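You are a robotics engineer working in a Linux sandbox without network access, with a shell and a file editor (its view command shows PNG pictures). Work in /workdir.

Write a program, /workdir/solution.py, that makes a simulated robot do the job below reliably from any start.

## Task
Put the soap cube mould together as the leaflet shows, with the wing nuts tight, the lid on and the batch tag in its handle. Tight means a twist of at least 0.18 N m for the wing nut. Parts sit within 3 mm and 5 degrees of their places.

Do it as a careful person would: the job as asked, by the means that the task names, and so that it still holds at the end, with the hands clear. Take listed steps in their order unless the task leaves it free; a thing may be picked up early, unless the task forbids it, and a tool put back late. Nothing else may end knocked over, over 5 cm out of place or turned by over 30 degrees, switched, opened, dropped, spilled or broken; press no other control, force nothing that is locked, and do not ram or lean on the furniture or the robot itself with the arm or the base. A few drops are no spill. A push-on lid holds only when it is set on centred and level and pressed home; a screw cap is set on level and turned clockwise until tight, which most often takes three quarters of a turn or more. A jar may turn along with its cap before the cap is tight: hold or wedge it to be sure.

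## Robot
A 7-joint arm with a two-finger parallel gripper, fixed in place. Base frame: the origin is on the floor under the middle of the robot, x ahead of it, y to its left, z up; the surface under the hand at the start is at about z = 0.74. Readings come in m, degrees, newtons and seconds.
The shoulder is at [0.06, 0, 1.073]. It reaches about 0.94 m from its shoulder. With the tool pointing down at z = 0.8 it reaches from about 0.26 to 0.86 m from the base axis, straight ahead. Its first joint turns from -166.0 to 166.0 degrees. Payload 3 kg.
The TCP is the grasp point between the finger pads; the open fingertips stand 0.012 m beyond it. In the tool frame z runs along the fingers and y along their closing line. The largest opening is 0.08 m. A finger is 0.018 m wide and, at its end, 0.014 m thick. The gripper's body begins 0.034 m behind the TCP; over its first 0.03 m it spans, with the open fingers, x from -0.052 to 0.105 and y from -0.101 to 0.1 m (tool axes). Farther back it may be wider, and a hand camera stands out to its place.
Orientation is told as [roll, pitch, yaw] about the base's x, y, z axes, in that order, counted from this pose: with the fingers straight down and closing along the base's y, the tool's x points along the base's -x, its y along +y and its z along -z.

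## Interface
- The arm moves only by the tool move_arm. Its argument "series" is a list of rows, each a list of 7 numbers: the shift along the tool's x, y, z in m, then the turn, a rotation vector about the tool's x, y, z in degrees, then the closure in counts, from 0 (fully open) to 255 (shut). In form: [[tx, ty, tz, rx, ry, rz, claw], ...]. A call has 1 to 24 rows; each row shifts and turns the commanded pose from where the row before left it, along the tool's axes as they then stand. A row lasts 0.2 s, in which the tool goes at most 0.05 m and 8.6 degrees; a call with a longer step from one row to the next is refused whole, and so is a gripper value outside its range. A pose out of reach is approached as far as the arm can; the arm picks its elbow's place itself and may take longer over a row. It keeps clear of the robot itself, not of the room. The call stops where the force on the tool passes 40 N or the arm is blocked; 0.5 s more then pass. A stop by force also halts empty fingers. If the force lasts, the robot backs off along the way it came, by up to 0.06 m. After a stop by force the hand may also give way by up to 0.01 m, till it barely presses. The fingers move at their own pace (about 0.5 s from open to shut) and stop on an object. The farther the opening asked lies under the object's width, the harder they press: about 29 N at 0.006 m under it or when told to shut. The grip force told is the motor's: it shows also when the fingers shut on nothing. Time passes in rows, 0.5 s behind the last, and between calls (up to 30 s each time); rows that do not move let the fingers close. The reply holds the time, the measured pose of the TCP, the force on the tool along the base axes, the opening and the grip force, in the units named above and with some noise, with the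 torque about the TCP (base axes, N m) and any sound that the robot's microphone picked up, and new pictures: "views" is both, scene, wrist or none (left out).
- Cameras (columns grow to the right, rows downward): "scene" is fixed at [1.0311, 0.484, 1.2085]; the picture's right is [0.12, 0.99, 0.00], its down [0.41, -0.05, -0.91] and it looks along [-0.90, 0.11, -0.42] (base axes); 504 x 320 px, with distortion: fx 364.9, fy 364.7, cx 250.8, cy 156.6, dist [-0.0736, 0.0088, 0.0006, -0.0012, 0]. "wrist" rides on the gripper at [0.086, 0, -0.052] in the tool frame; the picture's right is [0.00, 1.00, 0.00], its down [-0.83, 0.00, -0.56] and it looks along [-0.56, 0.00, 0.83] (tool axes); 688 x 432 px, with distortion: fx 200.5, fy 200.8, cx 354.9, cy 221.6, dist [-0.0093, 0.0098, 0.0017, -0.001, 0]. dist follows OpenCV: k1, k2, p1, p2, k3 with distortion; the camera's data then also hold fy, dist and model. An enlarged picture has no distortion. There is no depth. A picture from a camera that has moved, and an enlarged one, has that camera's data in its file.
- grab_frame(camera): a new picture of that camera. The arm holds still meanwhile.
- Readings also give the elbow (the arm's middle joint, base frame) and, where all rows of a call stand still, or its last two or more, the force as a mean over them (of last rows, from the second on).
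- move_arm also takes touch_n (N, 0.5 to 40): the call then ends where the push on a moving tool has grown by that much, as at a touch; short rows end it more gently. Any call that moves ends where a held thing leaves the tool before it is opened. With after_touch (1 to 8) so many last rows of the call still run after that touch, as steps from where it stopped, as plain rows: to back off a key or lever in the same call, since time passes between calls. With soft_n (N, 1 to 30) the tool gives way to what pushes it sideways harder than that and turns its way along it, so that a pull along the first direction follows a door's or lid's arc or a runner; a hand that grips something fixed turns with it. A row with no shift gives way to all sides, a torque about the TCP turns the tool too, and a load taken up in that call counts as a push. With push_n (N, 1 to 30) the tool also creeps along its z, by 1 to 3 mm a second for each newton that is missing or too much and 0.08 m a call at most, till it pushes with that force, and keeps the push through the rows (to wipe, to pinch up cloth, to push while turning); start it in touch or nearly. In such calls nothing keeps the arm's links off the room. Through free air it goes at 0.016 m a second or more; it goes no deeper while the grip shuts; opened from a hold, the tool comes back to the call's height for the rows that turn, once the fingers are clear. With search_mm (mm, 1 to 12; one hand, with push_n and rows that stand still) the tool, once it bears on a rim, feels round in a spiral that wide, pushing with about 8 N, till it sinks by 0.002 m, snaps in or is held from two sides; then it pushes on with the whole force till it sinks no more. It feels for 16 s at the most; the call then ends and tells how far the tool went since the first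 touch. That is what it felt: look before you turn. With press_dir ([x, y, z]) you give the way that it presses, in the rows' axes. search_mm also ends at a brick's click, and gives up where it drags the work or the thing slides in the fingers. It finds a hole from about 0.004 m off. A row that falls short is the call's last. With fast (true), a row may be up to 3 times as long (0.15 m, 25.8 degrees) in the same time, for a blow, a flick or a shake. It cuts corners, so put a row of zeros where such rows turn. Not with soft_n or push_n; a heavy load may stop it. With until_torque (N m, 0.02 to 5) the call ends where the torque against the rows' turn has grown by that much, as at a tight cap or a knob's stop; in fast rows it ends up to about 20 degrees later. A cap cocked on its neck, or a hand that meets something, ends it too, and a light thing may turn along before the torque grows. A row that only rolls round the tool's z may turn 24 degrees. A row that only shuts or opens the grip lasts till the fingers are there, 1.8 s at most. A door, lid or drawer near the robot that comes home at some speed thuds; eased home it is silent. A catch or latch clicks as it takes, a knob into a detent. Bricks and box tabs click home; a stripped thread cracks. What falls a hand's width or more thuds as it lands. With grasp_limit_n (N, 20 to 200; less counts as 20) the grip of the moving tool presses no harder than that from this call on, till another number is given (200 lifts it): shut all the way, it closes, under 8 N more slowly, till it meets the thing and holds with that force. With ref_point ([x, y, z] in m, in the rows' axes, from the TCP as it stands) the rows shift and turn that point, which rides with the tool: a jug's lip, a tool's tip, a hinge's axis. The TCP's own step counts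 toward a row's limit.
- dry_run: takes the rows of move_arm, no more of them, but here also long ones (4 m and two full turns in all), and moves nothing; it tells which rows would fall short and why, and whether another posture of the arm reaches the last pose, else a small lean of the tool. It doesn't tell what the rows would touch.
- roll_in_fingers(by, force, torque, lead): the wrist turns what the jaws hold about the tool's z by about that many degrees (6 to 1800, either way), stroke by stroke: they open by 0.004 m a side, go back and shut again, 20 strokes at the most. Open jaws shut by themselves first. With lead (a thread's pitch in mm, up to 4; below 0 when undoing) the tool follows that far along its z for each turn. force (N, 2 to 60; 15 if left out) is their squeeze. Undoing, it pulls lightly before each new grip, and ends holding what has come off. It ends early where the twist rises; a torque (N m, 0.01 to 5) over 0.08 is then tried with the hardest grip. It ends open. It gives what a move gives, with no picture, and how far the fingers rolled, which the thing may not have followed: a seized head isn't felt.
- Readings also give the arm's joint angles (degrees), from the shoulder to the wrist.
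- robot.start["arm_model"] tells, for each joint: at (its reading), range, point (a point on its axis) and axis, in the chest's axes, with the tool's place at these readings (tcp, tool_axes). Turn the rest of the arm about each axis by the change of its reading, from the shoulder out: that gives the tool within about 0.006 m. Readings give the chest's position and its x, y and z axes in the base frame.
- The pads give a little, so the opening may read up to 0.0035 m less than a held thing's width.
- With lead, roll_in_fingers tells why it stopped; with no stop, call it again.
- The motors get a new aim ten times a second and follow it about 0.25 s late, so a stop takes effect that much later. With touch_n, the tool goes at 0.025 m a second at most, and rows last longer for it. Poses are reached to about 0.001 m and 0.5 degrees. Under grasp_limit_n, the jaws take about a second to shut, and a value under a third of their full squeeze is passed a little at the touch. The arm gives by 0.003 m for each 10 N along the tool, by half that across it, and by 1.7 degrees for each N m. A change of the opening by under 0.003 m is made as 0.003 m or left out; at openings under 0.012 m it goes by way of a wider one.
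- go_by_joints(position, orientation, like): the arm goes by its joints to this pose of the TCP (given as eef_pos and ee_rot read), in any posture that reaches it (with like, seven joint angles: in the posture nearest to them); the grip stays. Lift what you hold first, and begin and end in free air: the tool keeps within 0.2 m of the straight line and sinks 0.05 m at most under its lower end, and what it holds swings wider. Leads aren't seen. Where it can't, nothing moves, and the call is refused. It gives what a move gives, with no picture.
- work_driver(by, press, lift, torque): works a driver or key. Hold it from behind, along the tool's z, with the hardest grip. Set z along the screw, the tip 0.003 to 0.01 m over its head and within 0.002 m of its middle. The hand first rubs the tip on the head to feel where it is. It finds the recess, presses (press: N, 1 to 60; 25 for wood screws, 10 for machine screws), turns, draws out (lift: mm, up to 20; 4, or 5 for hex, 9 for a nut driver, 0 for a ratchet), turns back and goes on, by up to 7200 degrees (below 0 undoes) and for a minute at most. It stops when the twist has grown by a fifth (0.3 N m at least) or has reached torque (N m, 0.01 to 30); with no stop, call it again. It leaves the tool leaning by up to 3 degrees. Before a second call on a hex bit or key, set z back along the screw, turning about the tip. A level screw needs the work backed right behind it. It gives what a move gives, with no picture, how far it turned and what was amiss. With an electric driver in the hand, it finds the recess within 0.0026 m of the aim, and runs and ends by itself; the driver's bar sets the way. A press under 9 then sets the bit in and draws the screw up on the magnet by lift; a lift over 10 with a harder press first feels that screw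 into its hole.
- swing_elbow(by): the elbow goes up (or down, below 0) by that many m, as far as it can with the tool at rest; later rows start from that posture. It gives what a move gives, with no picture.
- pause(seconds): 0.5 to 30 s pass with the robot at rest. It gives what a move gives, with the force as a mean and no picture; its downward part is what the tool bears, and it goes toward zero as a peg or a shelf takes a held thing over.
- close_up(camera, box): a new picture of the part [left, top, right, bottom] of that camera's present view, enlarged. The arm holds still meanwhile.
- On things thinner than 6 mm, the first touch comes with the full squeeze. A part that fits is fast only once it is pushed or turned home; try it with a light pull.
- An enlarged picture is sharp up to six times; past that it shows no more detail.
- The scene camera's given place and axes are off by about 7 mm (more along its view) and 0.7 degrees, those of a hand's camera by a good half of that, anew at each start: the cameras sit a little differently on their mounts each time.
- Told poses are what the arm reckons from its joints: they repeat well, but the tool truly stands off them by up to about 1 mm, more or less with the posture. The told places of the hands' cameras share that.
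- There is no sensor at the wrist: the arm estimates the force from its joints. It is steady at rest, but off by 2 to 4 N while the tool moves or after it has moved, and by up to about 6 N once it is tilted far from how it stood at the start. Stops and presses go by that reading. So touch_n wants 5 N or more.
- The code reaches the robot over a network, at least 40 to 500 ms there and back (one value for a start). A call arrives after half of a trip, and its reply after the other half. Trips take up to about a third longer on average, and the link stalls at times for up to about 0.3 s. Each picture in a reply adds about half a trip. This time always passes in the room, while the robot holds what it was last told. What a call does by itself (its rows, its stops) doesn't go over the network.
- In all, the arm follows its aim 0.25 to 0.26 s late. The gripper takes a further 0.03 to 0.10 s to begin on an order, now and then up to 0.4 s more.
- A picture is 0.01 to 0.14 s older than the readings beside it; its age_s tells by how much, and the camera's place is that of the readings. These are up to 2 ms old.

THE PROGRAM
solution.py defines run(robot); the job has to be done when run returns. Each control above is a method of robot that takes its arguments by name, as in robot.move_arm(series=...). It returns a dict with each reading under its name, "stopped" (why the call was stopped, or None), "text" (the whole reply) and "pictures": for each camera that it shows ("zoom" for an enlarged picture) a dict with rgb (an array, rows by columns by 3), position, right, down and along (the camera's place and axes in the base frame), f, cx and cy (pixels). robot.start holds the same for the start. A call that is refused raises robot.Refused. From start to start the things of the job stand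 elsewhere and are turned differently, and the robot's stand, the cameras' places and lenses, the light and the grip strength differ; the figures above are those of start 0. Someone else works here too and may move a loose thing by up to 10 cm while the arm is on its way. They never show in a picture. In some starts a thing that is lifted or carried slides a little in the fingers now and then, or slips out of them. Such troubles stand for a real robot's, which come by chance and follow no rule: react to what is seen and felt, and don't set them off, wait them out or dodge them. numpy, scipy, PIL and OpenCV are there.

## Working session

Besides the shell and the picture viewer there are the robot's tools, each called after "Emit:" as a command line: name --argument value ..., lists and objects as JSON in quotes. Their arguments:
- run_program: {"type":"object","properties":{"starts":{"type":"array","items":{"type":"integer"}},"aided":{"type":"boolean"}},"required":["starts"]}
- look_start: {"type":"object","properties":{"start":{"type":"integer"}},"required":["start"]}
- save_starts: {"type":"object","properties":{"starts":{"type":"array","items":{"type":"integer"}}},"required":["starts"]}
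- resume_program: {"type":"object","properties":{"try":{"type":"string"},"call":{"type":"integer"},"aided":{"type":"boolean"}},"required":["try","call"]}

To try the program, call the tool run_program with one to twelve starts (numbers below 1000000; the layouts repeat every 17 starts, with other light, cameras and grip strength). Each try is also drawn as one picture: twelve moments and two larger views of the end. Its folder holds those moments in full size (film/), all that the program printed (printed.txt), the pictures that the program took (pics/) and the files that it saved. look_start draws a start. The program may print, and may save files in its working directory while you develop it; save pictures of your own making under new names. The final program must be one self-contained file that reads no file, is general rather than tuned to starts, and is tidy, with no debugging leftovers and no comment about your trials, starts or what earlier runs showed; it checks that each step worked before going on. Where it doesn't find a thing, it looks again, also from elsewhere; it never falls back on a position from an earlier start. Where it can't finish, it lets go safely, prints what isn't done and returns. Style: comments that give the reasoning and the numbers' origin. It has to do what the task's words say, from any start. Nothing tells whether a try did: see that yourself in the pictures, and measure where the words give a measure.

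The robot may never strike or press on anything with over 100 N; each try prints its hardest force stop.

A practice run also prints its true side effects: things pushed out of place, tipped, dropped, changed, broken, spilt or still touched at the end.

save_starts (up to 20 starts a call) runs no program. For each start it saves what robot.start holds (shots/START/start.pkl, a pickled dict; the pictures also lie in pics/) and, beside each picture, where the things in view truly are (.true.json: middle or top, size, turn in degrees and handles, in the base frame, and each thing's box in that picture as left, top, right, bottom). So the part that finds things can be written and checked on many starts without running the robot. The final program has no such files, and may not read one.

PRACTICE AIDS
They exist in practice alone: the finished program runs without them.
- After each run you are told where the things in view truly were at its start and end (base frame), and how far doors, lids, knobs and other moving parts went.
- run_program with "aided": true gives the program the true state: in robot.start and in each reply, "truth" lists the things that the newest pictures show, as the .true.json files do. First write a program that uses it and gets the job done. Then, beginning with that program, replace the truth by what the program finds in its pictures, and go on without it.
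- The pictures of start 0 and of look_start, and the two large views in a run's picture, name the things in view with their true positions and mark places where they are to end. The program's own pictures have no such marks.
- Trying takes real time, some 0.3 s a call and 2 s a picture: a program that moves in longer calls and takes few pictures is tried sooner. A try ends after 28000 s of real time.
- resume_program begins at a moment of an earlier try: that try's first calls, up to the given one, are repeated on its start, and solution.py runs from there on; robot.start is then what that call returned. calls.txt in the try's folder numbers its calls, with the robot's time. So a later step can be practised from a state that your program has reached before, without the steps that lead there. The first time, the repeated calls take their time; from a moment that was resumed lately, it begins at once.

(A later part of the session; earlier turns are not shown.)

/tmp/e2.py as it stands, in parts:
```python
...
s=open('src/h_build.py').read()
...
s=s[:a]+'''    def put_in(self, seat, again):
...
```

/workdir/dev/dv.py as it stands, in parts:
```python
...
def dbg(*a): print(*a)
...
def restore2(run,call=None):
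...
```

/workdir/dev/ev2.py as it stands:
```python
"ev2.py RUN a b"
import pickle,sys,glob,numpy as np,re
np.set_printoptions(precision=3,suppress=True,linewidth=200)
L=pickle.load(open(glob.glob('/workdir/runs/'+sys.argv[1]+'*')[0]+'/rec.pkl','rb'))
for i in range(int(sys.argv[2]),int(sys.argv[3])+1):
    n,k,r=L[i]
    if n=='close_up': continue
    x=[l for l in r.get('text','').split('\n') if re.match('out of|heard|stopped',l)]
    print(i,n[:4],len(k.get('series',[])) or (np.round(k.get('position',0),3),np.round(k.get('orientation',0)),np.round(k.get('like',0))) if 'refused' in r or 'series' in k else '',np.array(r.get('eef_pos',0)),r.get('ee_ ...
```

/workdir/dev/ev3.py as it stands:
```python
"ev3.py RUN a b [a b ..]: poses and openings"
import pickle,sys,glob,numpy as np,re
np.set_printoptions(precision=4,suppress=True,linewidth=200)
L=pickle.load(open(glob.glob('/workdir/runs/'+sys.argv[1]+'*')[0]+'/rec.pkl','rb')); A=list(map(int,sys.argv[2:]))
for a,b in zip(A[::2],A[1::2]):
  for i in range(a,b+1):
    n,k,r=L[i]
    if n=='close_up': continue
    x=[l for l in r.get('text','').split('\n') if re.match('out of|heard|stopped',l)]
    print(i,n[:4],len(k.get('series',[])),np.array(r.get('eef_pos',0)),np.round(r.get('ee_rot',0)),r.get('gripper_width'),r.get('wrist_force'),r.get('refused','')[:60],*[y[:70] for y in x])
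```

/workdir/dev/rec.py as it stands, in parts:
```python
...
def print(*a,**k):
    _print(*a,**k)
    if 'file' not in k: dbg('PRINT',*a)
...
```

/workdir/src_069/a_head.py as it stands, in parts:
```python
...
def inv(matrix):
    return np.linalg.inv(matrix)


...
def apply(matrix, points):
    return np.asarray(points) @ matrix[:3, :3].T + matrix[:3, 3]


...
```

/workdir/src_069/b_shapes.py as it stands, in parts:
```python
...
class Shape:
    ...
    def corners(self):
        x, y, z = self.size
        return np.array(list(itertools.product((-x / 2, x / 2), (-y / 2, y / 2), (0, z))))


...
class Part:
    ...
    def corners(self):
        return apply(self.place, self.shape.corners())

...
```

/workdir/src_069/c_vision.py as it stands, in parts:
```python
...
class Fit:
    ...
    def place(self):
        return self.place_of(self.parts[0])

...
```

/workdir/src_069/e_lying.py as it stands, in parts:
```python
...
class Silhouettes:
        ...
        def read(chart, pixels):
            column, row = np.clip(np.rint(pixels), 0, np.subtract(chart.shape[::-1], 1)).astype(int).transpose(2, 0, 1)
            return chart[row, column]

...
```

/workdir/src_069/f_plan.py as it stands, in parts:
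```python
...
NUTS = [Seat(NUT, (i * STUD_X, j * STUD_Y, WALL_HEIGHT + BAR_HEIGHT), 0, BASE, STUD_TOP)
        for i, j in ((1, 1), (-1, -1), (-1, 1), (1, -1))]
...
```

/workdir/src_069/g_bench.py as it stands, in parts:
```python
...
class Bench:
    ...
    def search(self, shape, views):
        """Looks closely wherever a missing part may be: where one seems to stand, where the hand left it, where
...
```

```bash
cd /workdir; for d in runs/069_*; do echo -n "$(basename $d):$(grep -c 'tight True' $d/dbg.txt) "; done; echo; grep -v "   mould \[" runs/069_start165/dbg.txt | grep -n "" | sed -n '/===== nut/,$p' | grep -v "free\|mat \[\|mould again" | cut -d: -f2- | cut -c1-165 | sed -n '1,95p'
```

```text
069_start165:3 069_start166:4 069_start167:4 069_start168:4 069_start169:4 069_start170:4 069_start171:4 069_start172:4 069_start173:4 069_start174:4 069_start175:4 069_start178:4 
[470|407] ===== nut [0.12 0.07] pitch 0.0 yaws 327.91 63.91 t 831.2
[475|408]   over nut [-0.12 -0.35 -0.    0.    0.    0.63] 0.83
[479|408]   at nut [-0.28 -0.01 -0.   -0.2  -0.    0.23] [1.4 0.8 1. ]
[481|408]   lifted 31.4 [1.7 2.2 0.4]
[490|410]   in hand [ 0.66  1.19 -0.84  0.2  -0.94 -0.27]
[492|410]    stopped: stopped in row 7: the force on the tool changed by as much as was aske [1.1 0.3 1. ] [ 0.14 -0.09  0.07] 31.4
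[492|410]   on stud [ 0.24  0.1   9.03  0.1  -0.14 -0.09] [1.1 0.3 1. ]
[495|410]   turned  [-0.5   1.68  7.94  0.2  -0.04  0.31] [-0.3  4.6  1.5] [-0.16  0.14  0.05]
[504|434]   nut [340.95 689.62 837.32] tilt 2.03 xtilt -1.79 yaw 63.72 low 837.03 0.79
[552|434]    stopped: stopped in row 7: the torque grew by the amount asked; the commanded p [0.5 2.3 1.3] [-0.29 -0.04  0.05] 21.2
[554|434]    stopped: stopped in row 15: the torque grew by the amount asked; the commanded  [ 3.1  2.5 -0.5] [-0.13  0.3   0.12] 20.6
[554|434]   tight True stroke 10 lean 0 [-0.13  0.3   0.12] [ 3.1  2.5 -0.5] 113.4 20.6
[562|458]   nut [340.95 690.23 830.81] tilt 0.26 xtilt -0.01 yaw -31.41 low 830.78 0.83
[562|458] ===== nut [-0.12 -0.07] pitch 0.0 yaws 346.63 82.63 t 1053.2
[562|458]   right nut 31.91 tilt -5.66 leans 0 -5 swing 120 [614.32 573.35 749.97]
[566|459]   over nut [-0.02 -0.03  0.    0.    0.   -0.54] 0.91
[570|459]   at nut [-0.39  0.26 -0.85  0.1  -0.2  -0.21] [-0.4  0.8  3.5]
[572|459]   lifted 30.4 [ 1.6  0.8 -1.3]
[579|459]    stopped: stopped in row 6: the force on the tool changed by as much as was aske [1.1 2.2 1.5] [-0.25  0.18  0.22] 30.4
[579|459]   set down [ 0.73  0.15 -1.28 -0.09  0.   -0.07] [1.1 2.2 1.5]
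[589|483]   nut [612.68 569.99 750.5 ] tilt 0.67 xtilt -0.59 yaw 49.1 low 750.4 0.78
[594|484]   over nut [-0.55 -0.67  0.    0.    0.   -0.05] 0.8
[598|484]   at nut [-0.13 -0.26 -0.2   0.1  -0.   -0.14] [1.9 1.7 0.3]
[600|484]   lifted 31.4 [ 0.5 -0.2  0.3]
[611|486]   in hand [ 0.31  0.78 -0.3   0.01 -0.18 -0.14]
[613|486]    stopped: stopped in row 7: the force on the tool changed by as much as was aske [0.7 1.2 1.7] [-0.1  -0.05  0.13] 31.4
[613|486]   on stud [ 0.17  0.01  7.56  0.01 -0.08  0.03] [0.7 1.2 1.7]
[616|486]   turned  [-0.08  1.26  6.66  0.11  0.22 -0.27] [ 1.2 -0.8  3.4] [-0.22  0.06  0.11]
[625|510]   nut [ 91.46 551.02 837.34] tilt 1.78 xtilt 1.74 yaw -97.62 low 837.08 0.78
[673|510]    stopped: stopped in row 9: the torque grew by the amount asked; the commanded p [ 1.   1.7 -0.7] [0.11 0.   0.3 ] 18.2
[675|510]    stopped: stopped in row 13: the torque grew by the amount asked; the commanded  [0.7 0.7 2.3] [-0.08  0.05 -0.01] 30.0
[675|510]   tight True stroke 10 lean 0 [-0.08  0.05 -0.01] [0.7 0.7 2.3] 129.0 30.0
[683|534]   nut [ 91.24 551.66 831.02] tilt 1.45 xtilt 0.98 yaw 166.82 low 830.81 0.73
[683|534] ===== nut [-0.12  0.07] pitch 0.0 yaws 347.38 83.38 t 1340.6
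[683|534]   right nut 32.09 tilt -36.29 leans 0 -35 swing 0 [614.32 573.35 749.97]
[687|535]   over nut [-0.08 -0.61  0.    0.   -0.    0.56] 0.88
[691|535]   at nut [-0.05  0.22 -0.35 -0.   -0.    0.12] [1.3 2.9 2.9]
[693|535]   lifted 30.5 [ 1.6  0.6 -0.7]
[700|535]    stopped: stopped in row 5: the force on the tool changed by as much as was aske [0.7 0.6 3.9] [0.27 0.22 0.04] 30.5
[700|535]   set down [ 0.53  0.16 -0.81  0.17  0.1   0.05] [0.7 0.6 3.9]
[710|559]   nut [614.82 570.22 751.18] tilt 0.05 xtilt -0.05 yaw -100.93 low 751.17 0.75
[715|560]   over nut [-0.23 -0.8  -0.    0.    0.    1.13] 0.08
[715|560] PRINT a wing nut is not where it was; looking again
[726|591]   nut [ 93.42 696.35 853.82] tilt 113.98 xtilt 61.72 yaw -55.38 low 833.0 0.45
[744|594] spots [440.  44.] [ 345. -123.]
[751|618]   nut [653.2  660.43 745.2 ] tilt 28.67 xtilt -26.21 yaw 19.16 low 741.29 0.84
[759|642]   nut [559.57 498.19 750.87] tilt 0.63 xtilt 0.32 yaw -90.3 low 750.78 0.8
[759|642] survey 6 views, missing []
[759|642] ===== nut [-0.12  0.07] pitch 0.0 yaws 347.24 83.24 t 1507.0
[759|642]   right nut 33.0 tilt 0.54 leans 0 0 swing 0 [630.8  556.77 749.97]
[764|643]   over nut [-0.1   0.23  0.    0.   -0.   -0.28] 0.87
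[768|643]   at nut [-0.02  0.5   0.28  0.1   0.    0.01] [0.2 1.4 1.6]
[770|643]   lifted 31.4 [ 1.8  1.4 -0.1]
[777|643]    stopped: stopped in row 5: the force on the tool changed by as much as was aske [0.4 3.6 2. ] [-0.39 -0.06  0.03] 31.4
[777|643]   set down [-0.03 -0.17 -0.83  0.2   0.1  -0.2 ] [0.4 3.6 2. ]
[787|667]   nut [631.04 557.39 751.35] tilt 0.09 xtilt -0.08 yaw -89.7 low 751.34 0.78
[787|667]   right nut 16.28 tilt 0.06 leans 5 -5 swing 0 [630.8  556.77 749.97]
[792|668]   over nut [-0.82  0.44 -0.   -0.   -0.    0.17] 0.88
[796|668]   at nut [ 0.44 -0.34  0.24 -0.11 -0.    0.07] [0.2 2.5 1.3]
[798|668]   lifted 13.8 [ 1.6  2.7 -2.2]
[805|668]    stopped: stopped in row 6: the force on the tool changed by as much as was aske [0.8 0.4 1.8] [0.11 0.   0.03] 13.8
[805|668]   set down [ 0.46 -0.47 -1.13 -0.09  0.   -0.1 ] [0.8 0.4 1.8]
[815|692]   nut [630.96 557.24 751.38] tilt 1.33 xtilt 1.28 yaw 98.37 low 751.19 0.72
[815|692]   right nut 16.28 tilt 1.33 leans 5 0 swing 0 [630.8  556.77 749.97]
[820|693]   over nut [-0.31 -1.06 -0.   -0.    0.   -1.15] 0.87
[824|693]   at nut [ 0.07 -0.11  0.13 -0.11 -0.1  -0.08] [2.2 1.3 2.4]
[826|693]   lifted 13.7 [ 0.6  1.5 -0.3]
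[833|693]    stopped: stopped in row 3: the force on the tool changed by as much as was aske [1.1 0.8 1.5] [-0.16  0.    0.16] 13.7
[833|693]   set down [ 0.32  0.13 -1.71 -0.1  -0.2  -0.03] [1.1 0.8 1.5]
[843|717]   nut [630.76 556.76 751.53] tilt 1.0 xtilt 0.61 yaw 105.22 low 751.38 0.72
[848|718]   over nut [-0.64 -0.2  -0.   -0.    0.   -0.6 ] 0.87
[852|718]   at nut [-0.12  0.12 -0.47  0.1  -0.1  -0.18] [0.1 1.3 1. ]
[854|718]   lifted 31.4 [1.2 2.8 0.6]
[865|720]   in hand [ 0.08  0.78 -0.96 -0.02 -0.07 -0.06]
[867|720]    stopped: stopped in row 7: the force on the tool changed by as much as was aske [0.3 2.  1.2] [-0.17  0.01 -0.03] 31.4
[867|720]   on stud [-0.28  0.58  9.41 -0.12  0.03 -0.29] [0.3 2.  1.2]
[870|720]   turned  [-0.45  1.82  8.61  0.08 -0.07  0.41] [-1.   3.3 -1.3] [-0.09  0.06  0.07]
[879|744]   nut [ 92.36 690.91 837.06] tilt 2.23 xtilt -2.07 yaw 83.15 low 836.74 0.8
[929|744]    stopped: stopped in row 8: the torque grew by the amount asked; the commanded p [1.2 0.6 2. ] [-0.09  0.13  0.06] 20.0
[931|744]    stopped: stopped in row 17: the torque grew by the amount asked; the commanded  [0.4 0.9 2.8] [-0.03 -0.09 -0.06] 20.8
[931|744]   tight True stroke 10 lean 0 [-0.03 -0.09 -0.06] [0.4 0.9 2.8] 126.8 20.8
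[939|768]   nut [ 92.4  690.88 830.85] tilt 1.01 xtilt 0.22 yaw -16.97 low 830.7 0.74
[939|768] ===== nut [ 0.12 -0.07] pitch 0.0 yaws 322.93 58.93 t 1921.8
[939|768]   shift nut 17.66 tilt -25.25 leans 40 then 50 swing -60 [407.21 412.13 749.97]
[943|769]   over nut [-1.25 -0.23  0.    0.    0.    0.13] 0.87
[947|769]   at nut [ 0.04  0.16 -0.02  0.1  -0.1   0.  ] [1.7 0.7 3.6]
[949|769]   lifted 2.8 [ 0.9  0.1 -0.2]
[950|769]    stopped: stopped in row 5: the held thing left the tool; the commanded pose is  [1.3 0.8 1.2] [ 0.28  0.1  -0.01] 0.0
[950|769] PRINT the wing nut has slipped out of the fingers; looking again
[961|800]   nut [349.16 547.69 843.78] tilt 47.37 xtilt 13.45 yaw -32.59 low 837.72 0.41
[976|803] spots [527.  10.]
[983|827]   nut [737.33 636.32 749.96] tilt 96.27 xtilt -18.27 yaw 54.52 low 741.46 0.77
[983|827] survey 5 views, missing []
[983|827] ===== nut [ 0.12 -0.07] pitch 0.0 yaws 322.79 58.79 t 2031.4
[983|827] PRINT the hand finds no room at a wing nut; looking again
```

```bash
cd /workdir && grep -v "   mould \[" runs/069_start168/dbg.txt | sed -n '/has slipped/,$p' | grep -v "free\|mat \[\|mould again\|stopped\|over nut" | cut -c1-135 | sed -n '1,50p'; echo ...;  grep -v "   mould \[" runs/069_start168/dbg.txt | grep -v "free\|mat \[\|mould again\|stopped\|over nut" | cut -c1-135 | tac | sed -n '1,62p' | tac | head -48
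```

```text
[704|600] PRINT the wing nut has slipped out of the fingers; looking again
[714|631]   nut [-23.09 709.68 846.03] tilt 115.42 xtilt 13.2 yaw -5.91 low 833.47 0.42
[733|634] spots [ 299. -161.] [ 159. -169.] [288. 159.] [270. 159.]
[740|658]   nut [408.92 472.06 750.47] tilt 0.04 xtilt 0.02 yaw 86.85 low 750.46 0.77
[748|682]   nut [269.1  461.88 769.26] tilt 178.7 xtilt 0.67 yaw 152.59 low 750.08 0.7
[748|682] survey 6 views, missing []
[748|682] ===== nut [-0.12  0.07] pitch 0.0 yaws 356.2 92.2 t 1259.8
[748|682]   right nut 16.28 tilt 0.0 leans 0 0 swing 0 [519.11 580.79 749.4 ]
[757|683]   at nut [-0.4  -0.12 -0.24  0.1  -0.   -0.22] [0.2 2.1 2.6]
[759|683]   lifted 13.9 [0.  1.6 1.2]
[766|683]   set down [ 0.02 -0.22 -1.2   0.1  -0.   -0.05] [-1.1  0.2  1.3]
[776|707]   nut [519.   581.55 750.89] tilt 0.54 xtilt -0.47 yaw 91.87 low 750.81 0.71
[785|708]   at nut [ 0.08 -0.31 -0.21  0.2  -0.   -0.31] [-1.2  0.7  0.5]
[787|708]   lifted 31.4 [-0.2  2.   0.8]
[798|714]   in hand [-0.09  1.74 -1.98  4.44 -0.46  0.04]
[800|714]   on stud [-0.04  0.71  9.1  -0.06 -0.05  0.13] [-1.   1.1  1.1]
[803|714]   turned  [-1.65  0.85  8.8   0.04  0.34 -0.1 ] [-0.9 -5.4  2.2] [-0.14  0.13  0.02]
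[812|738]   nut [-17.2  699.94 837.81] tilt 0.85 xtilt -0.68 yaw -85.05 low 837.68 0.82
[871|738]   tight True stroke 12 lean 0 [-0.35 -0.1   0.6 ] [-0.7 -1.8  1. ] -127.7 16.6
[879|762]   nut [-16.91 701.07 830.04] tilt 0.6 xtilt 0.38 yaw 89.88 low 829.95 0.8
[879|762] ===== nut [ 0.12 -0.07] pitch 0.0 yaws 332.87 68.87 t 1530.6
[879|762]   shift nut 33.0 tilt -178.88 leans 0 then 50 swing 0 [-88.72 451.98 749.4 ]
[887|763]   at nut [ 0.2  -0.21  1.08 -0.    0.   -0.25] [-1.8  0.4  4.1]
[889|763]   lifted 31.4 [ 0.   0.  -0.3]
[896|763]   set down [ 0.05 -0.35  0.3   0.    0.1  -0.11] [-1.8  1.7  2.2]
[906|787]   nut [-88.79 451.32 768.99] tilt 178.9 xtilt -1.1 yaw -27.22 low 749.72 0.69
[906|787]   shift nut 32.99 tilt -179.98 leans 0 then 50 swing 0 [-88.72 451.98 749.4 ]
[915|788]   at nut [ 0.02  0.27  0.92  0.   -0.1   0.21] [-0.4  2.9  0.5]
[917|788]   lifted 31.4 [-0.1  0.9 -0.6]
[924|788]   set down [-0.32 -0.55  0.2  -0.   -0.1  -0.12] [-1.6  0.2  1. ]
[934|812]   nut [-87.9  451.55 769.01] tilt 179.32 xtilt -0.66 yaw -28.53 low 749.84 0.7
[934|812]   shift nut 33.0 tilt 179.84 leans 0 then 50 swing 0 [-88.72 451.98 749.4 ]
[943|813]   at nut [-0.28  0.46  1.04  0.    0.   -0.02] [-0.2 -0.7  3.2]
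[945|813]   lifted 31.4 [-1.8  1.4  0. ]
[952|813]   set down [ 0.18 -0.02  0.6  -0.    0.   -0.23] [-0.4  2.1  0.8]
[962|837]   nut [-88.65 450.82 769.27] tilt 179.13 xtilt 0.52 yaw 150.71 low 750.14 0.71
[962|837]   shift nut 33.0 tilt -179.3 leans 0 then 50 swing 0 [-88.72 451.98 749.4 ]
[971|838]   at nut [ 0.21 -0.83  1.34  0.   -0.1   0.17] [-0.4  0.8  3.2]
[973|838]   lifted 31.4 [-0.3  1.1 -0.1]
[980|838]   set down [ 0.25 -0.58  0.4  -0.    0.1   0.11] [-1.4  0.   1.8]
[990|862]   nut [-88.86 451.64 768.98] tilt 179.21 xtilt -0.74 yaw -29.29 low 749.8 0.73
[990|862]   shift nut 33.0 tilt 179.74 leans 0 then 50 swing 0 [-88.72 451.98 749.4 ]
[999|863]   at nut [ 0.08  0.49  0.8   0.   -0.2   0.25] [0.5 1.1 2.7]
[1001|863]   lifted 31.4 [0.3 0.8 0.5]
[1008|863]   set down [-0.27 -0.    0.4  -0.   -0.1  -0.09] [-0.6  1.4  1.1]
[1018|887]   nut [-88.07 451.91 769.05] tilt 178.99 xtilt -0.71 yaw -29.28 low 749.88 0.68
[1018|887]   shift nut 33.0 tilt -179.28 leans 0 then 50 swing 0 [-88.72 451.98 749.4 ]
[1027|888]   at nut [-0.29  0.43  1.18  0.    0.   -0.06] [-0.2  1.6  2.7]
[1029|888]   lifted 31.4 [-0.6  1.5  0.8]
[1036|888]   set down [-0.26  0.22  0.6  -0.    0.   -0.08] [-1.4  2.8  0.6]
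...
[1893|1802]   nut [-296.31  515.81  768.81] tilt 178.97 xtilt -0.2 yaw 25.87 low 749.74 0.71
[1893|1802] survey 5 views, missing []
[1893|1802] ===== nut [ 0.12 -0.07] pitch 0.0 yaws 332.82 68.82 t 3499.2
[1893|1802]   shift nut 33.0 tilt 178.99 leans 0 then 50 swing 0 [-200.54  515.64  749.4 ]
[1902|1803]   at nut [-0.65 -0.86  0.84 -0.    0.1   0.02] [ 0.7 -0.3  1.9]
[1904|1803]   lifted 31.4 [-0.6  0.7 -0.2]
[1911|1803]   set down [-0.15 -0.55  0.4   0.1  -0.1   0.17] [0.2 0.3 2.2]
[1921|1827]   nut [-199.51  514.9   769.16] tilt 178.64 xtilt 0.15 yaw -154.93 low 750.09 0.69
[1921|1827]   shift nut 33.0 tilt -178.65 leans 0 then 50 swing 0 [-200.54  515.64  749.4 ]
[1930|1828]   at nut [ 0.53  0.35  1.29 -0.    0.   -0.06] [-1.1 -0.8  2.1]
[1932|1828]   lifted 31.4 [-0.3  0.8  0.7]
[1939|1828]   set down [ 0.39  0.46  0.4  -0.    0.   -0.13] [-0.2  0.2  1.6]
[1949|1852]   nut [-199.65  515.63  769.24] tilt 178.62 xtilt 0.2 yaw -154.63 low 750.16 0.69
[1949|1852]   shift nut 33.0 tilt -178.64 leans 0 then 50 swing 0 [-200.54  515.64  749.4 ]
[1958|1853]   at nut [ 0.56  0.29  1.26 -0.    0.1   0.09] [-1.3 -0.6  3.2]
[1960|1853]   lifted 31.4 [-0.5 -0.9  0. ]
[1967|1853]   set down [ 0.34  0.33  0.5  -0.    0.1   0.07] [-0.9  0.6  1.6]
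[1977|1877]   nut [-199.67  515.24  769.41] tilt 178.7 xtilt -0.08 yaw 24.46 low 750.36 0.7
[1977|1877]   shift nut 33.0 tilt 178.7 leans 0 then 50 swing 0 [-200.54  515.64  749.4 ]
[1986|1878]   at nut [-0.26 -0.19  1.46  0.    0.    0.01] [ 0.2 -1.7  4.8]
[1988|1878]   lifted 31.4 [-0.1  0.2  1. ]
[1995|1878]   set down [-0.07  0.7   0.7  -0.1   0.   -0.04] [-0.2  0.   0.7]
[2005|1902]   nut [-200.78  515.33  768.92] tilt 179.37 xtilt -0.42 yaw 23.49 low 749.81 0.66
[2005|1902]   shift nut 33.0 tilt 179.53 leans 0 then 50 swing 0 [-200.54  515.64  749.4 ]
[2014|1903]   at nut [-0.08  0.57  0.91 -0.1   0.1   0.27] [-0.9  0.4  2. ]
[2016|1903]   lifted 31.4 [-0.4 -0.4  1.9]
[2017|1903] PRINT the wing nut has slipped out of the fingers; looking again
[2029|1934]   nut [236.48 552.15 856.34] tilt 118.0 xtilt 57.51 yaw -146.35 low 834.93 0.44
[2048|1937] spots [-313. -128.] [292. 158.] [-297. -118.] [274. 157.]
[2055|1961]   nut [-199.01  498.43  761.63] tilt 123.28 xtilt -0.57 yaw -155.82 low 749.66 0.68
[2055|1961] survey 6 views, missing []
[2055|1961] ===== nut [ 0.12 -0.07] pitch 0.0 yaws 332.81 68.81 t 3810.3
[2055|1961]   right nut 33.0 tilt -123.28 leans 0 -30 swing 90 [-88.7  451.93 749.4 ]
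[2064|1962]   at nut [ 0.28 -0.03  0.76  0.   -0.1   0.12] [-1.4 -0.7  3.8]
[2066|1962]   lifted 31.4 [-1.4 -0.2 -1.6]
[2073|1962]   set down [-0.15  0.23  0.38 -0.04 -0.1   0.07] [-0.4  0.2  1.9]
[2083|1986]   nut [-74.66 452.23 758.35] tilt 96.49 xtilt -19.62 yaw -76.05 low 749.64 0.73
[2083|1986]   right nut 31.4 tilt 96.49 leans 45 30 swing 120 [-296.83  531.59  749.4 ]
[2093|1987]   at nut [-0.61  0.45  0.96 -0.1  -0.    0.1 ] [ 0.1 -1.9  3.4]
[2095|1987]   lifted 30.2 [-1.2 -0.4  1.3]
[2104|1987]   set down [0.81 0.39 1.85 0.23 0.   0.04] [-0.9  0.   4.2]
[2115|2011]   nut [-300.7   536.36  749.75] tilt 0.46 xtilt -0.03 yaw -65.83 low 749.68 0.72
[2124|2012]   at nut [ 0.01 -0.08  0.25 -0.1   0.   -0.22] [-1.7  0.8  2. ]
[2126|2012]   lifted 31.4 [-1.5  0.8  1.8]
[2137|2014]   in hand [-0.15  0.03  0.15  0.07 -0.1  -0.06]
[2139|2014]   on stud [-0.7   0.01  7.84 -0.03 -0.2   0.03] [-1.5 -0.3  0.2]
[2142|2014]   turned  [-0.11  0.47  7.14  0.07 -0.2  -0.27] [-3.6  3.6 -1. ] [ 0.06 -0.15  0.07]
[2151|2038]   nut [232.3  560.18 835.91] tilt 0.3 xtilt 0.18 yaw 68.51 low 835.86 0.81
```

```bash
cd /workdir && for s in 97 114 131 148 165; do for d in runs/*_start$s; do echo $d; grep -A6 "shift nut" $d/dbg.txt | grep "shift nut\|lifted\|PRINT\|set down" | cut -c1-130; done; done; python3 dev/ev2.py 069_start165 939 951 | cut -c1-200; python3 dev/ev3.py 069_start165 946 951 | cut -c1-200; grep -h "held thing left" runs/06[3-9]*/dbg.txt | cut -c1-60 | awk '{print $3,$4,$5,$6}' | sort | uniq -c
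```

```text
runs/054_start97
[825|598]   shift nut 17.67 tilt -26.36 leans 40 then 50 swing 150 [ 35.46 409.5  748.7 ]
[836|599]   lifted 2.6 [ 0.  -2.  -0.9]
[841|599]   set down [ 1.68  0.02 -1.45 -0.01 -0.1  -0.11] [-0.6 -1.4  1.7]
runs/057_start114
[739|444]   shift nut 17.66 tilt -26.26 leans 40 then 45 swing 150 [ 36.43 410.46 749.17]
[749|445]   lifted 2.6 [-1.   0.7 -0.3]
[752|445] PRINT the arm found no way to a pose; looking again
[789|503]   shift nut 17.28 tilt -16.7 leans 40 then 45 swing -60 [436.3  411.39 749.17]
[800|504]   lifted 2.5 [1.2 1.3 3. ]
[805|504]   set down [ 0.33 -0.48 -0.5   0.2  -0.1   0.  ] [-2.4  1.   2.7]
runs/063_start131
runs/064_start131
[752|567]   shift nut 17.67 tilt -26.12 leans 40 then 50 swing 150 [ 83.38 410.11 748.39]
[762|568]   lifted 2.5 [ 0.4 -2.4 -0.6]
[767|568]   set down [ 0.74  0.21 -0.71  0.17 -0.1  -0.08] [ 0.4 -2.3  2.4]
runs/065_start148
[800|646]   shift nut 17.65 tilt -26.78 leans 40 then 50 swing 150 [ 68.68 410.71 749.06]
[810|647]   lifted 2.5 [1.7 0.4 1.7]
[815|647]   set down [ 0.74  0.01 -0.82 -0.08  0.1  -0.03] [ 1.  -1.9 -0.1]
runs/069_start165
[939|768]   shift nut 17.66 tilt -25.25 leans 40 then 50 swing -60 [407.21 412.13 749.97]
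[949|769]   lifted 2.8 [ 0.9  0.1 -0.2]
[950|769] PRINT the wing nut has slipped out of the fingers; looking again
940 go_b  [0.646 0.656 0.95 ] [-0.1, 39.9, -156.6] [  61.   59.  -19.   60.   -8.   27. -141.] 
941 move 6 [0.646 0.656 0.82 ] [-0.1, 39.9, -156.1] [  59.   74.  -18.   52.  -10.   21. -136.] 
942 move 1 [0.646 0.656 0.821] [-0.1, 39.9, -156.1] [  59.   74.  -18.   52.  -10.   21. -136.] 
944 move 1 [0.646 0.656 0.821] [-0.1, 39.9, -156.1] [  59.   74.  -18.   52.  -10.   21. -136.] 
945 move 1 [0.644 0.656 0.796] [0.0, 39.9, -156.0] [  58.   78.  -19.   49.  -11.   21. -135.] 
946 move 4 [0.645 0.656 0.776] [-0.1, 39.9, -156.1] [  57.   82.  -18.   44.  -11.   22. -135.] 
947 move 5 [0.644 0.656 0.771] [-0.1, 39.9, -156.1] [  57.   83.  -18.   43.  -11.   22. -135.] 
948 move 1 [0.644 0.656 0.771] [-0.1, 39.9, -156.1] [  57.   83.  -18.   43.  -11.   22. -135.] 
949 move 4 [0.644 0.656 0.796] [-0.1, 39.9, -156.0] [  58.   78.  -18.   49.  -11.   21. -135.] 
950 move 6 [0.644 0.656 0.914] [-0.2, 39.9, -156.1] [  60.   62.  -18.   60.  -10.   24. -140.]  stopped in row 5: the held thing left the tool; the commanded pose is now the measured one
951 move 1 [0.644 0.656 0.914] [-0.1, 39.9, -156.1] [  60.   62.  -18.   60.  -10.   24. -140.] 
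946 move 4 [0.6446 0.6559 0.7758] [  -0.   40. -156.] 0.0266 [-0.3, 0.6, 2.9] 
947 move 5 [0.6445 0.6558 0.771 ] [  -0.   40. -156.] 0.0266 [1.7, 0.7, 3.6] 
948 move 1 [0.6444 0.6558 0.7709] [  -0.   40. -156.] 0.0028 [1.7, 1.0, 3.9] 
949 move 4 [0.6442 0.6559 0.7959] [  -0.   40. -156.] 0.0028 [0.9, 0.1, -0.2] 
950 move 6 [0.6444 0.6559 0.9142] [  -0.   40. -156.] 0.0 [1.3, 0.8, 1.2]  stopped in row 5: the held thing left the tool; the commanded pose is 
951 move 1 [0.6444 0.6556 0.9145] [  -0.   40. -156.] 0.027 [1.1, 2.1, 1.8] 
     10 stopped in row 1:
      3 stopped in row 2:
     15 stopped in row 3:
     16 stopped in row 4:
     10 stopped in row 5:
      1 stopped in row 6:
     18 the arm was stopped
      7 the held thing left
```

```bash
cd /workdir && grep -B12 -A3 "PRINT" runs/069_start178/dbg.txt | grep -v "   mould \[\|free\|stopped" | cut -c1-150 | head -14; grep "right nut\|shift nut" runs/069_start178/dbg.txt; echo; grep -v "   mould \[\|free\|mat \[\|mould again\|over nut" runs/069_start169/dbg.txt | grep -B10 -A12 "come off" | cut -c1-150; echo; grep -B4 "missed" runs/069_start16[57]/dbg.txt | cut -c19-170
```

```text
[674|496]   turned  [-0.67 -0.51  6.12 -0.33 -0.01 -0.22] [ 4.8 -2.1 -2.1] [-0.12  0.33  0.07]
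[683|520]   nut [-26.44 775.83 835.93] tilt 0.91 xtilt -0.78 yaw -87.8 low 835.8 0.87
[733|520]   tight True stroke 10 lean 0 [-0.05  0.19 -0.08] [ 0.9 -1.5 -2.2] 140.0 21.5
[741|544]   nut [-26.63 775.54 829.75] tilt 0.39 xtilt 0.35 yaw -4.27 low 829.69 0.89
[741|544] ===== nut [ 0.12 -0.07] pitch 0.0 yaws 335.59 71.59 t 1306.1
[741|544]   right nut 33.0 tilt -123.64 leans 15 -45 swing 120 [478.74 656.64 748.49]
[745|545]   over nut [ 0.67 -0.53 -0.   -0.   -0.   -0.12] 0.87
[749|545]   at nut [-0.34  0.09  1.72  0.03 -0.1  -0.12] [ 0.  -0.1  0.3]
[751|545]   lifted 31.4 [ 0.5 -0.2 -2.2]
[756|545] PRINT the arm found no way to a pose; looking again
[766|552]   mould again [-0.03 -0.23  0.74 -0.04  0.14 -0.02] [np.float64(0.85), np.float64(0.85), np.float64(0.3), np.float64(0.85), np.float64(0.41)
[772|576]   nut [227.69 629.   857.63] tilt 117.28 xtilt 47.25 yaw -123.41 low 837.63 0.52
[787|577]   mat [-0.06  0.06 -0.   -0.   -0.   -0.02]
--
[620|468]   right nut 16.28 tilt 0.43 leans 25 -20 swing 0 [-64.83 511.04 748.49]
[741|544]   right nut 33.0 tilt -123.64 leans 15 -45 swing 120 [478.74 656.64 748.49]
[794|603]   right nut 33.0 tilt -123.9 leans 15 -45 swing 0 [255.14 496.13 748.49]
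[824|628]   right nut 31.52 tilt 96.01 leans 25 50 swing 150 [239.14 496.09 748.49]

[627|563]    stopped: stopped in row 6: the force on the tool changed by as much as was aske [-2.5 -0.2  2.6] [ 0.07 -0.18 -0.12] 15.3
[627|563]   set down [-0.02  0.26  0.   -0.   -0.1   0.01] [-2.5 -0.2  2.6]
[636|587]   nut [387.87 460.   749.32] tilt 0.52 xtilt 0.36 yaw -177.4 low 749.24 0.83
[644|588]   at nut [ 0.56 -0.22 -0.18 -0.2  -0.    0.23] [-1.9  1.7 -0.1]
[646|588]   lifted 31.7 [-1.9  0.5 -1.7]
[655|590]   in hand [ 0.01  4.66  1.14  6.18 -0.03 -0.01]
[657|590]    stopped: stopped in row 5: the force on the tool changed by as much as was aske [-2.1  2.1  2.1] [-0.15 -0.38 -0.01] 31.2
[657|590]   on stud [-1.01 -0.12 12.45  0.08  0.07 -0.  ] [-2.1  2.1  2.1]
[660|590]   turned  [ 0.63 -0.81 12.05  0.08  0.07  0.1 ] [0.6 0.6 1.3] [-0.07 -0.02 -0.08]
[669|614]   nut [ 97.93 582.64 832.85] tilt 72.45 xtilt 14.32 yaw -175.85 low 824.96 0.46
[669|614] PRINT a wing nut has come off its stud; looking again
[678|645]   nut [ 97.91 582.32 833.81] tilt 72.19 xtilt 12.33 yaw -176.27 low 825.91 0.47
[693|648] spots [ 311. -240.] [ 423. -240.] [ -43. -123.] [113. 129.] [165. 121.]
[699|672]   nut [527.86 431.5  752.17] tilt 123.07 xtilt -0.77 yaw -5.62 low 740.21 0.83
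[705|696]   nut [639.55 428.58 752.  ] tilt 122.85 xtilt 0.57 yaw 5.42 low 740.14 0.8
[711|720]   nut [171.58 549.15 768.88] tilt 179.0 xtilt -0.16 yaw -159.42 low 749.82 0.81
[711|720] survey 5 views, missing []
[711|720] ===== nut [-0.12 -0.07] pitch 0.0 yaws 347.1 83.1 t 1286.8
[711|720]   right nut 33.0 tilt -122.85 leans 0 -30 swing 0 [355.52 460.32 748.71]
[719|721]   at nut [-0.04 -0.07  0.24  0.   -0.    0.06] [-3.7  1.   6.3]
[721|721]   lifted 31.7 [-1.4 -0.7 -0.3]
[730|721]    stopped: stopped in row 6: the force on the tool changed by as much as was aske [-1.   0.6  1.6] [ 0.2  -0.19 -0.08] 31.7
[730|721]   set down [ 0.44  0.17  0.04 -0.06 -0.    0.11] [-1.   0.6  1.6]

dbg.txt-[38|152] ===== make room -24 0 0 6.8
dbg.txt-[42|153]   part  [-1.37  0.49 -0.14  0.08 -0.15  0.08] 0.91 0.9 114
dbg.txt-[47|153]    stopped: stopped in row 4: the held thing left the tool; the commanded pose is  [ 1.1  1.9 -1.3] [-0.22  0.18  0.11] 0.0
dbg.txt-[47|153]   lifted 0.0 [ 1.1  1.9 -1.3] [-0.22  0.18  0.11]
dbg.txt:[47|153] PRINT the fingers missed the clamp bar; looking again

dbg.txt-[220|215] ===== short divider grasp 32 0 0 42.0 yaw 90 way 180.0  t 295.3
dbg.txt-[224|216]   part  [-4.43 -1.57  0.58  0.1  -0.01 -0.25] 0.93 0.85 55
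dbg.txt-[229|216]    stopped: stopped in row 4: the held thing left the tool; the commanded pose is  [-1.8 -1.  -1.9] [ 0.22 -0.25  0.04] 0.0
dbg.txt-[229|216]   lifted 0.0 [-1.8 -1.  -1.9] [ 0.22 -0.25  0.04]
dbg.txt:[229|216] PRINT the fingers missed the short divider; looking again
```

```bash
cd /workdir && cat > dev/t91.py <<'E'
"nut statistics: offsets in the hand and heights on the stud against whether the thread took; bounces after slips"
exec(open('/workdir/dev/dv.py').read())
import re
R=[]
num=lambda s: np.array([float(x) for x in re.search(r'\[([^\]]*)\]',s.split('] ',1)[1]).group(1).split()])
for d in sorted(glob.glob('/workdir/runs/0[56]*')):
    if not os.path.exists(d+'/dbg.txt'): continue
    cur=None; lost=None
    for l in open(d+'/dbg.txt'):
        if '  in hand' in l: cur=dict(run=os.path.basename(d),h=num(l),z=np.nan,t=np.nan,res='?'); R.append(cur)
        elif cur and '  on stud' in l: cur['z']=num(l)[2]
        elif cur and '  turned' in l: cur['t']=num(l)[2]
        elif cur and 'tight True' in l: cur['res']='ok'; cur=None
        elif cur and 'PRINT' in l: cur['res']=l.split('PRINT')[1][:40].strip(); cur=None
print(len(R))
ok=[r for r in R if r['res']=='ok']; print(len(ok),np.percentile([r['z'] for r in ok],[0,1,5,50,95,99,100]))
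for r in R:
    if r['res']!='ok' or np.abs(r['h'][:3]).max()>2.3 or np.abs(r['h'][3:]).max()>3.5 or r['z']>10.6: print(r['run'],r['h'],r['z'],r['t'],r['res'])
arm,bench,L=restore2('069_start165',939); print(apply(inv(bench.base),bench.table.place[:3,3]), apply(inv(bench.base),bench.fixtures[0].corners()).round(3)[[0,-1]], NUTS[0].entry)
E
python3 dev/t91.py
```

```text
358
353 [ 6.86  7.04  7.3   7.82  9.4  10.04 10.99]
051_start93 [-0.72  1.39  2.03  3.1  -0.07  0.16] 9.03 8.43 a wing nut has come off its stud; looki
054_start100 [ 0.09  6.35 10.34 16.61  0.04 -0.03] 22.25 19.65 a wing nut has come off its stud; looki
054_start100 [-0.13  1.52 -6.53  1.17  0.05  0.04] 6.9 6.2 ok
054_start101 [-0.12 -0.51 -2.64  0.52  0.25  0.09] 8.37 8.07 ok
054_start98 [ 0.08  0.64 -6.18  0.64  0.14  0.03] 8.1 7.71 ok
057_start117 [ 0.41  0.06 -9.79 -0.04  0.41  0.34] 13.85 nan a wing nut has not met its stud; lookin
057_start117 [ 0.36 -0.33 -6.4  -2.49  0.03  0.07] 7.55 6.95 ok
063_start132 [-0.38  0.8  -1.81 -3.17  0.2   0.07] 10.99 10.88 ok
065_start143 [ 0.06 10.34  7.99 28.7   0.01  0.  ] nan nan a wing nut has swivelled in the fingers
066_start155 [ 0.44  1.5  -2.64  3.16 -0.27 -0.03] 8.91 7.91 ok
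069_start168 [-0.09  1.74 -1.98  4.44 -0.46  0.04] 9.1 8.8 ok
069_start169 [ 0.12  0.35 -2.81  1.46  0.34  0.08] 9.02 9.32 ok
069_start169 [ 0.01  4.66  1.14  6.18 -0.03 -0.01] 12.45 12.05 a wing nut has come off its stud; looki
[ 0.43 -0.27 -0.03] [[-0.42 -0.23 -0.03]
 [ 0.43  0.11 -0.02]] 0.0085
```

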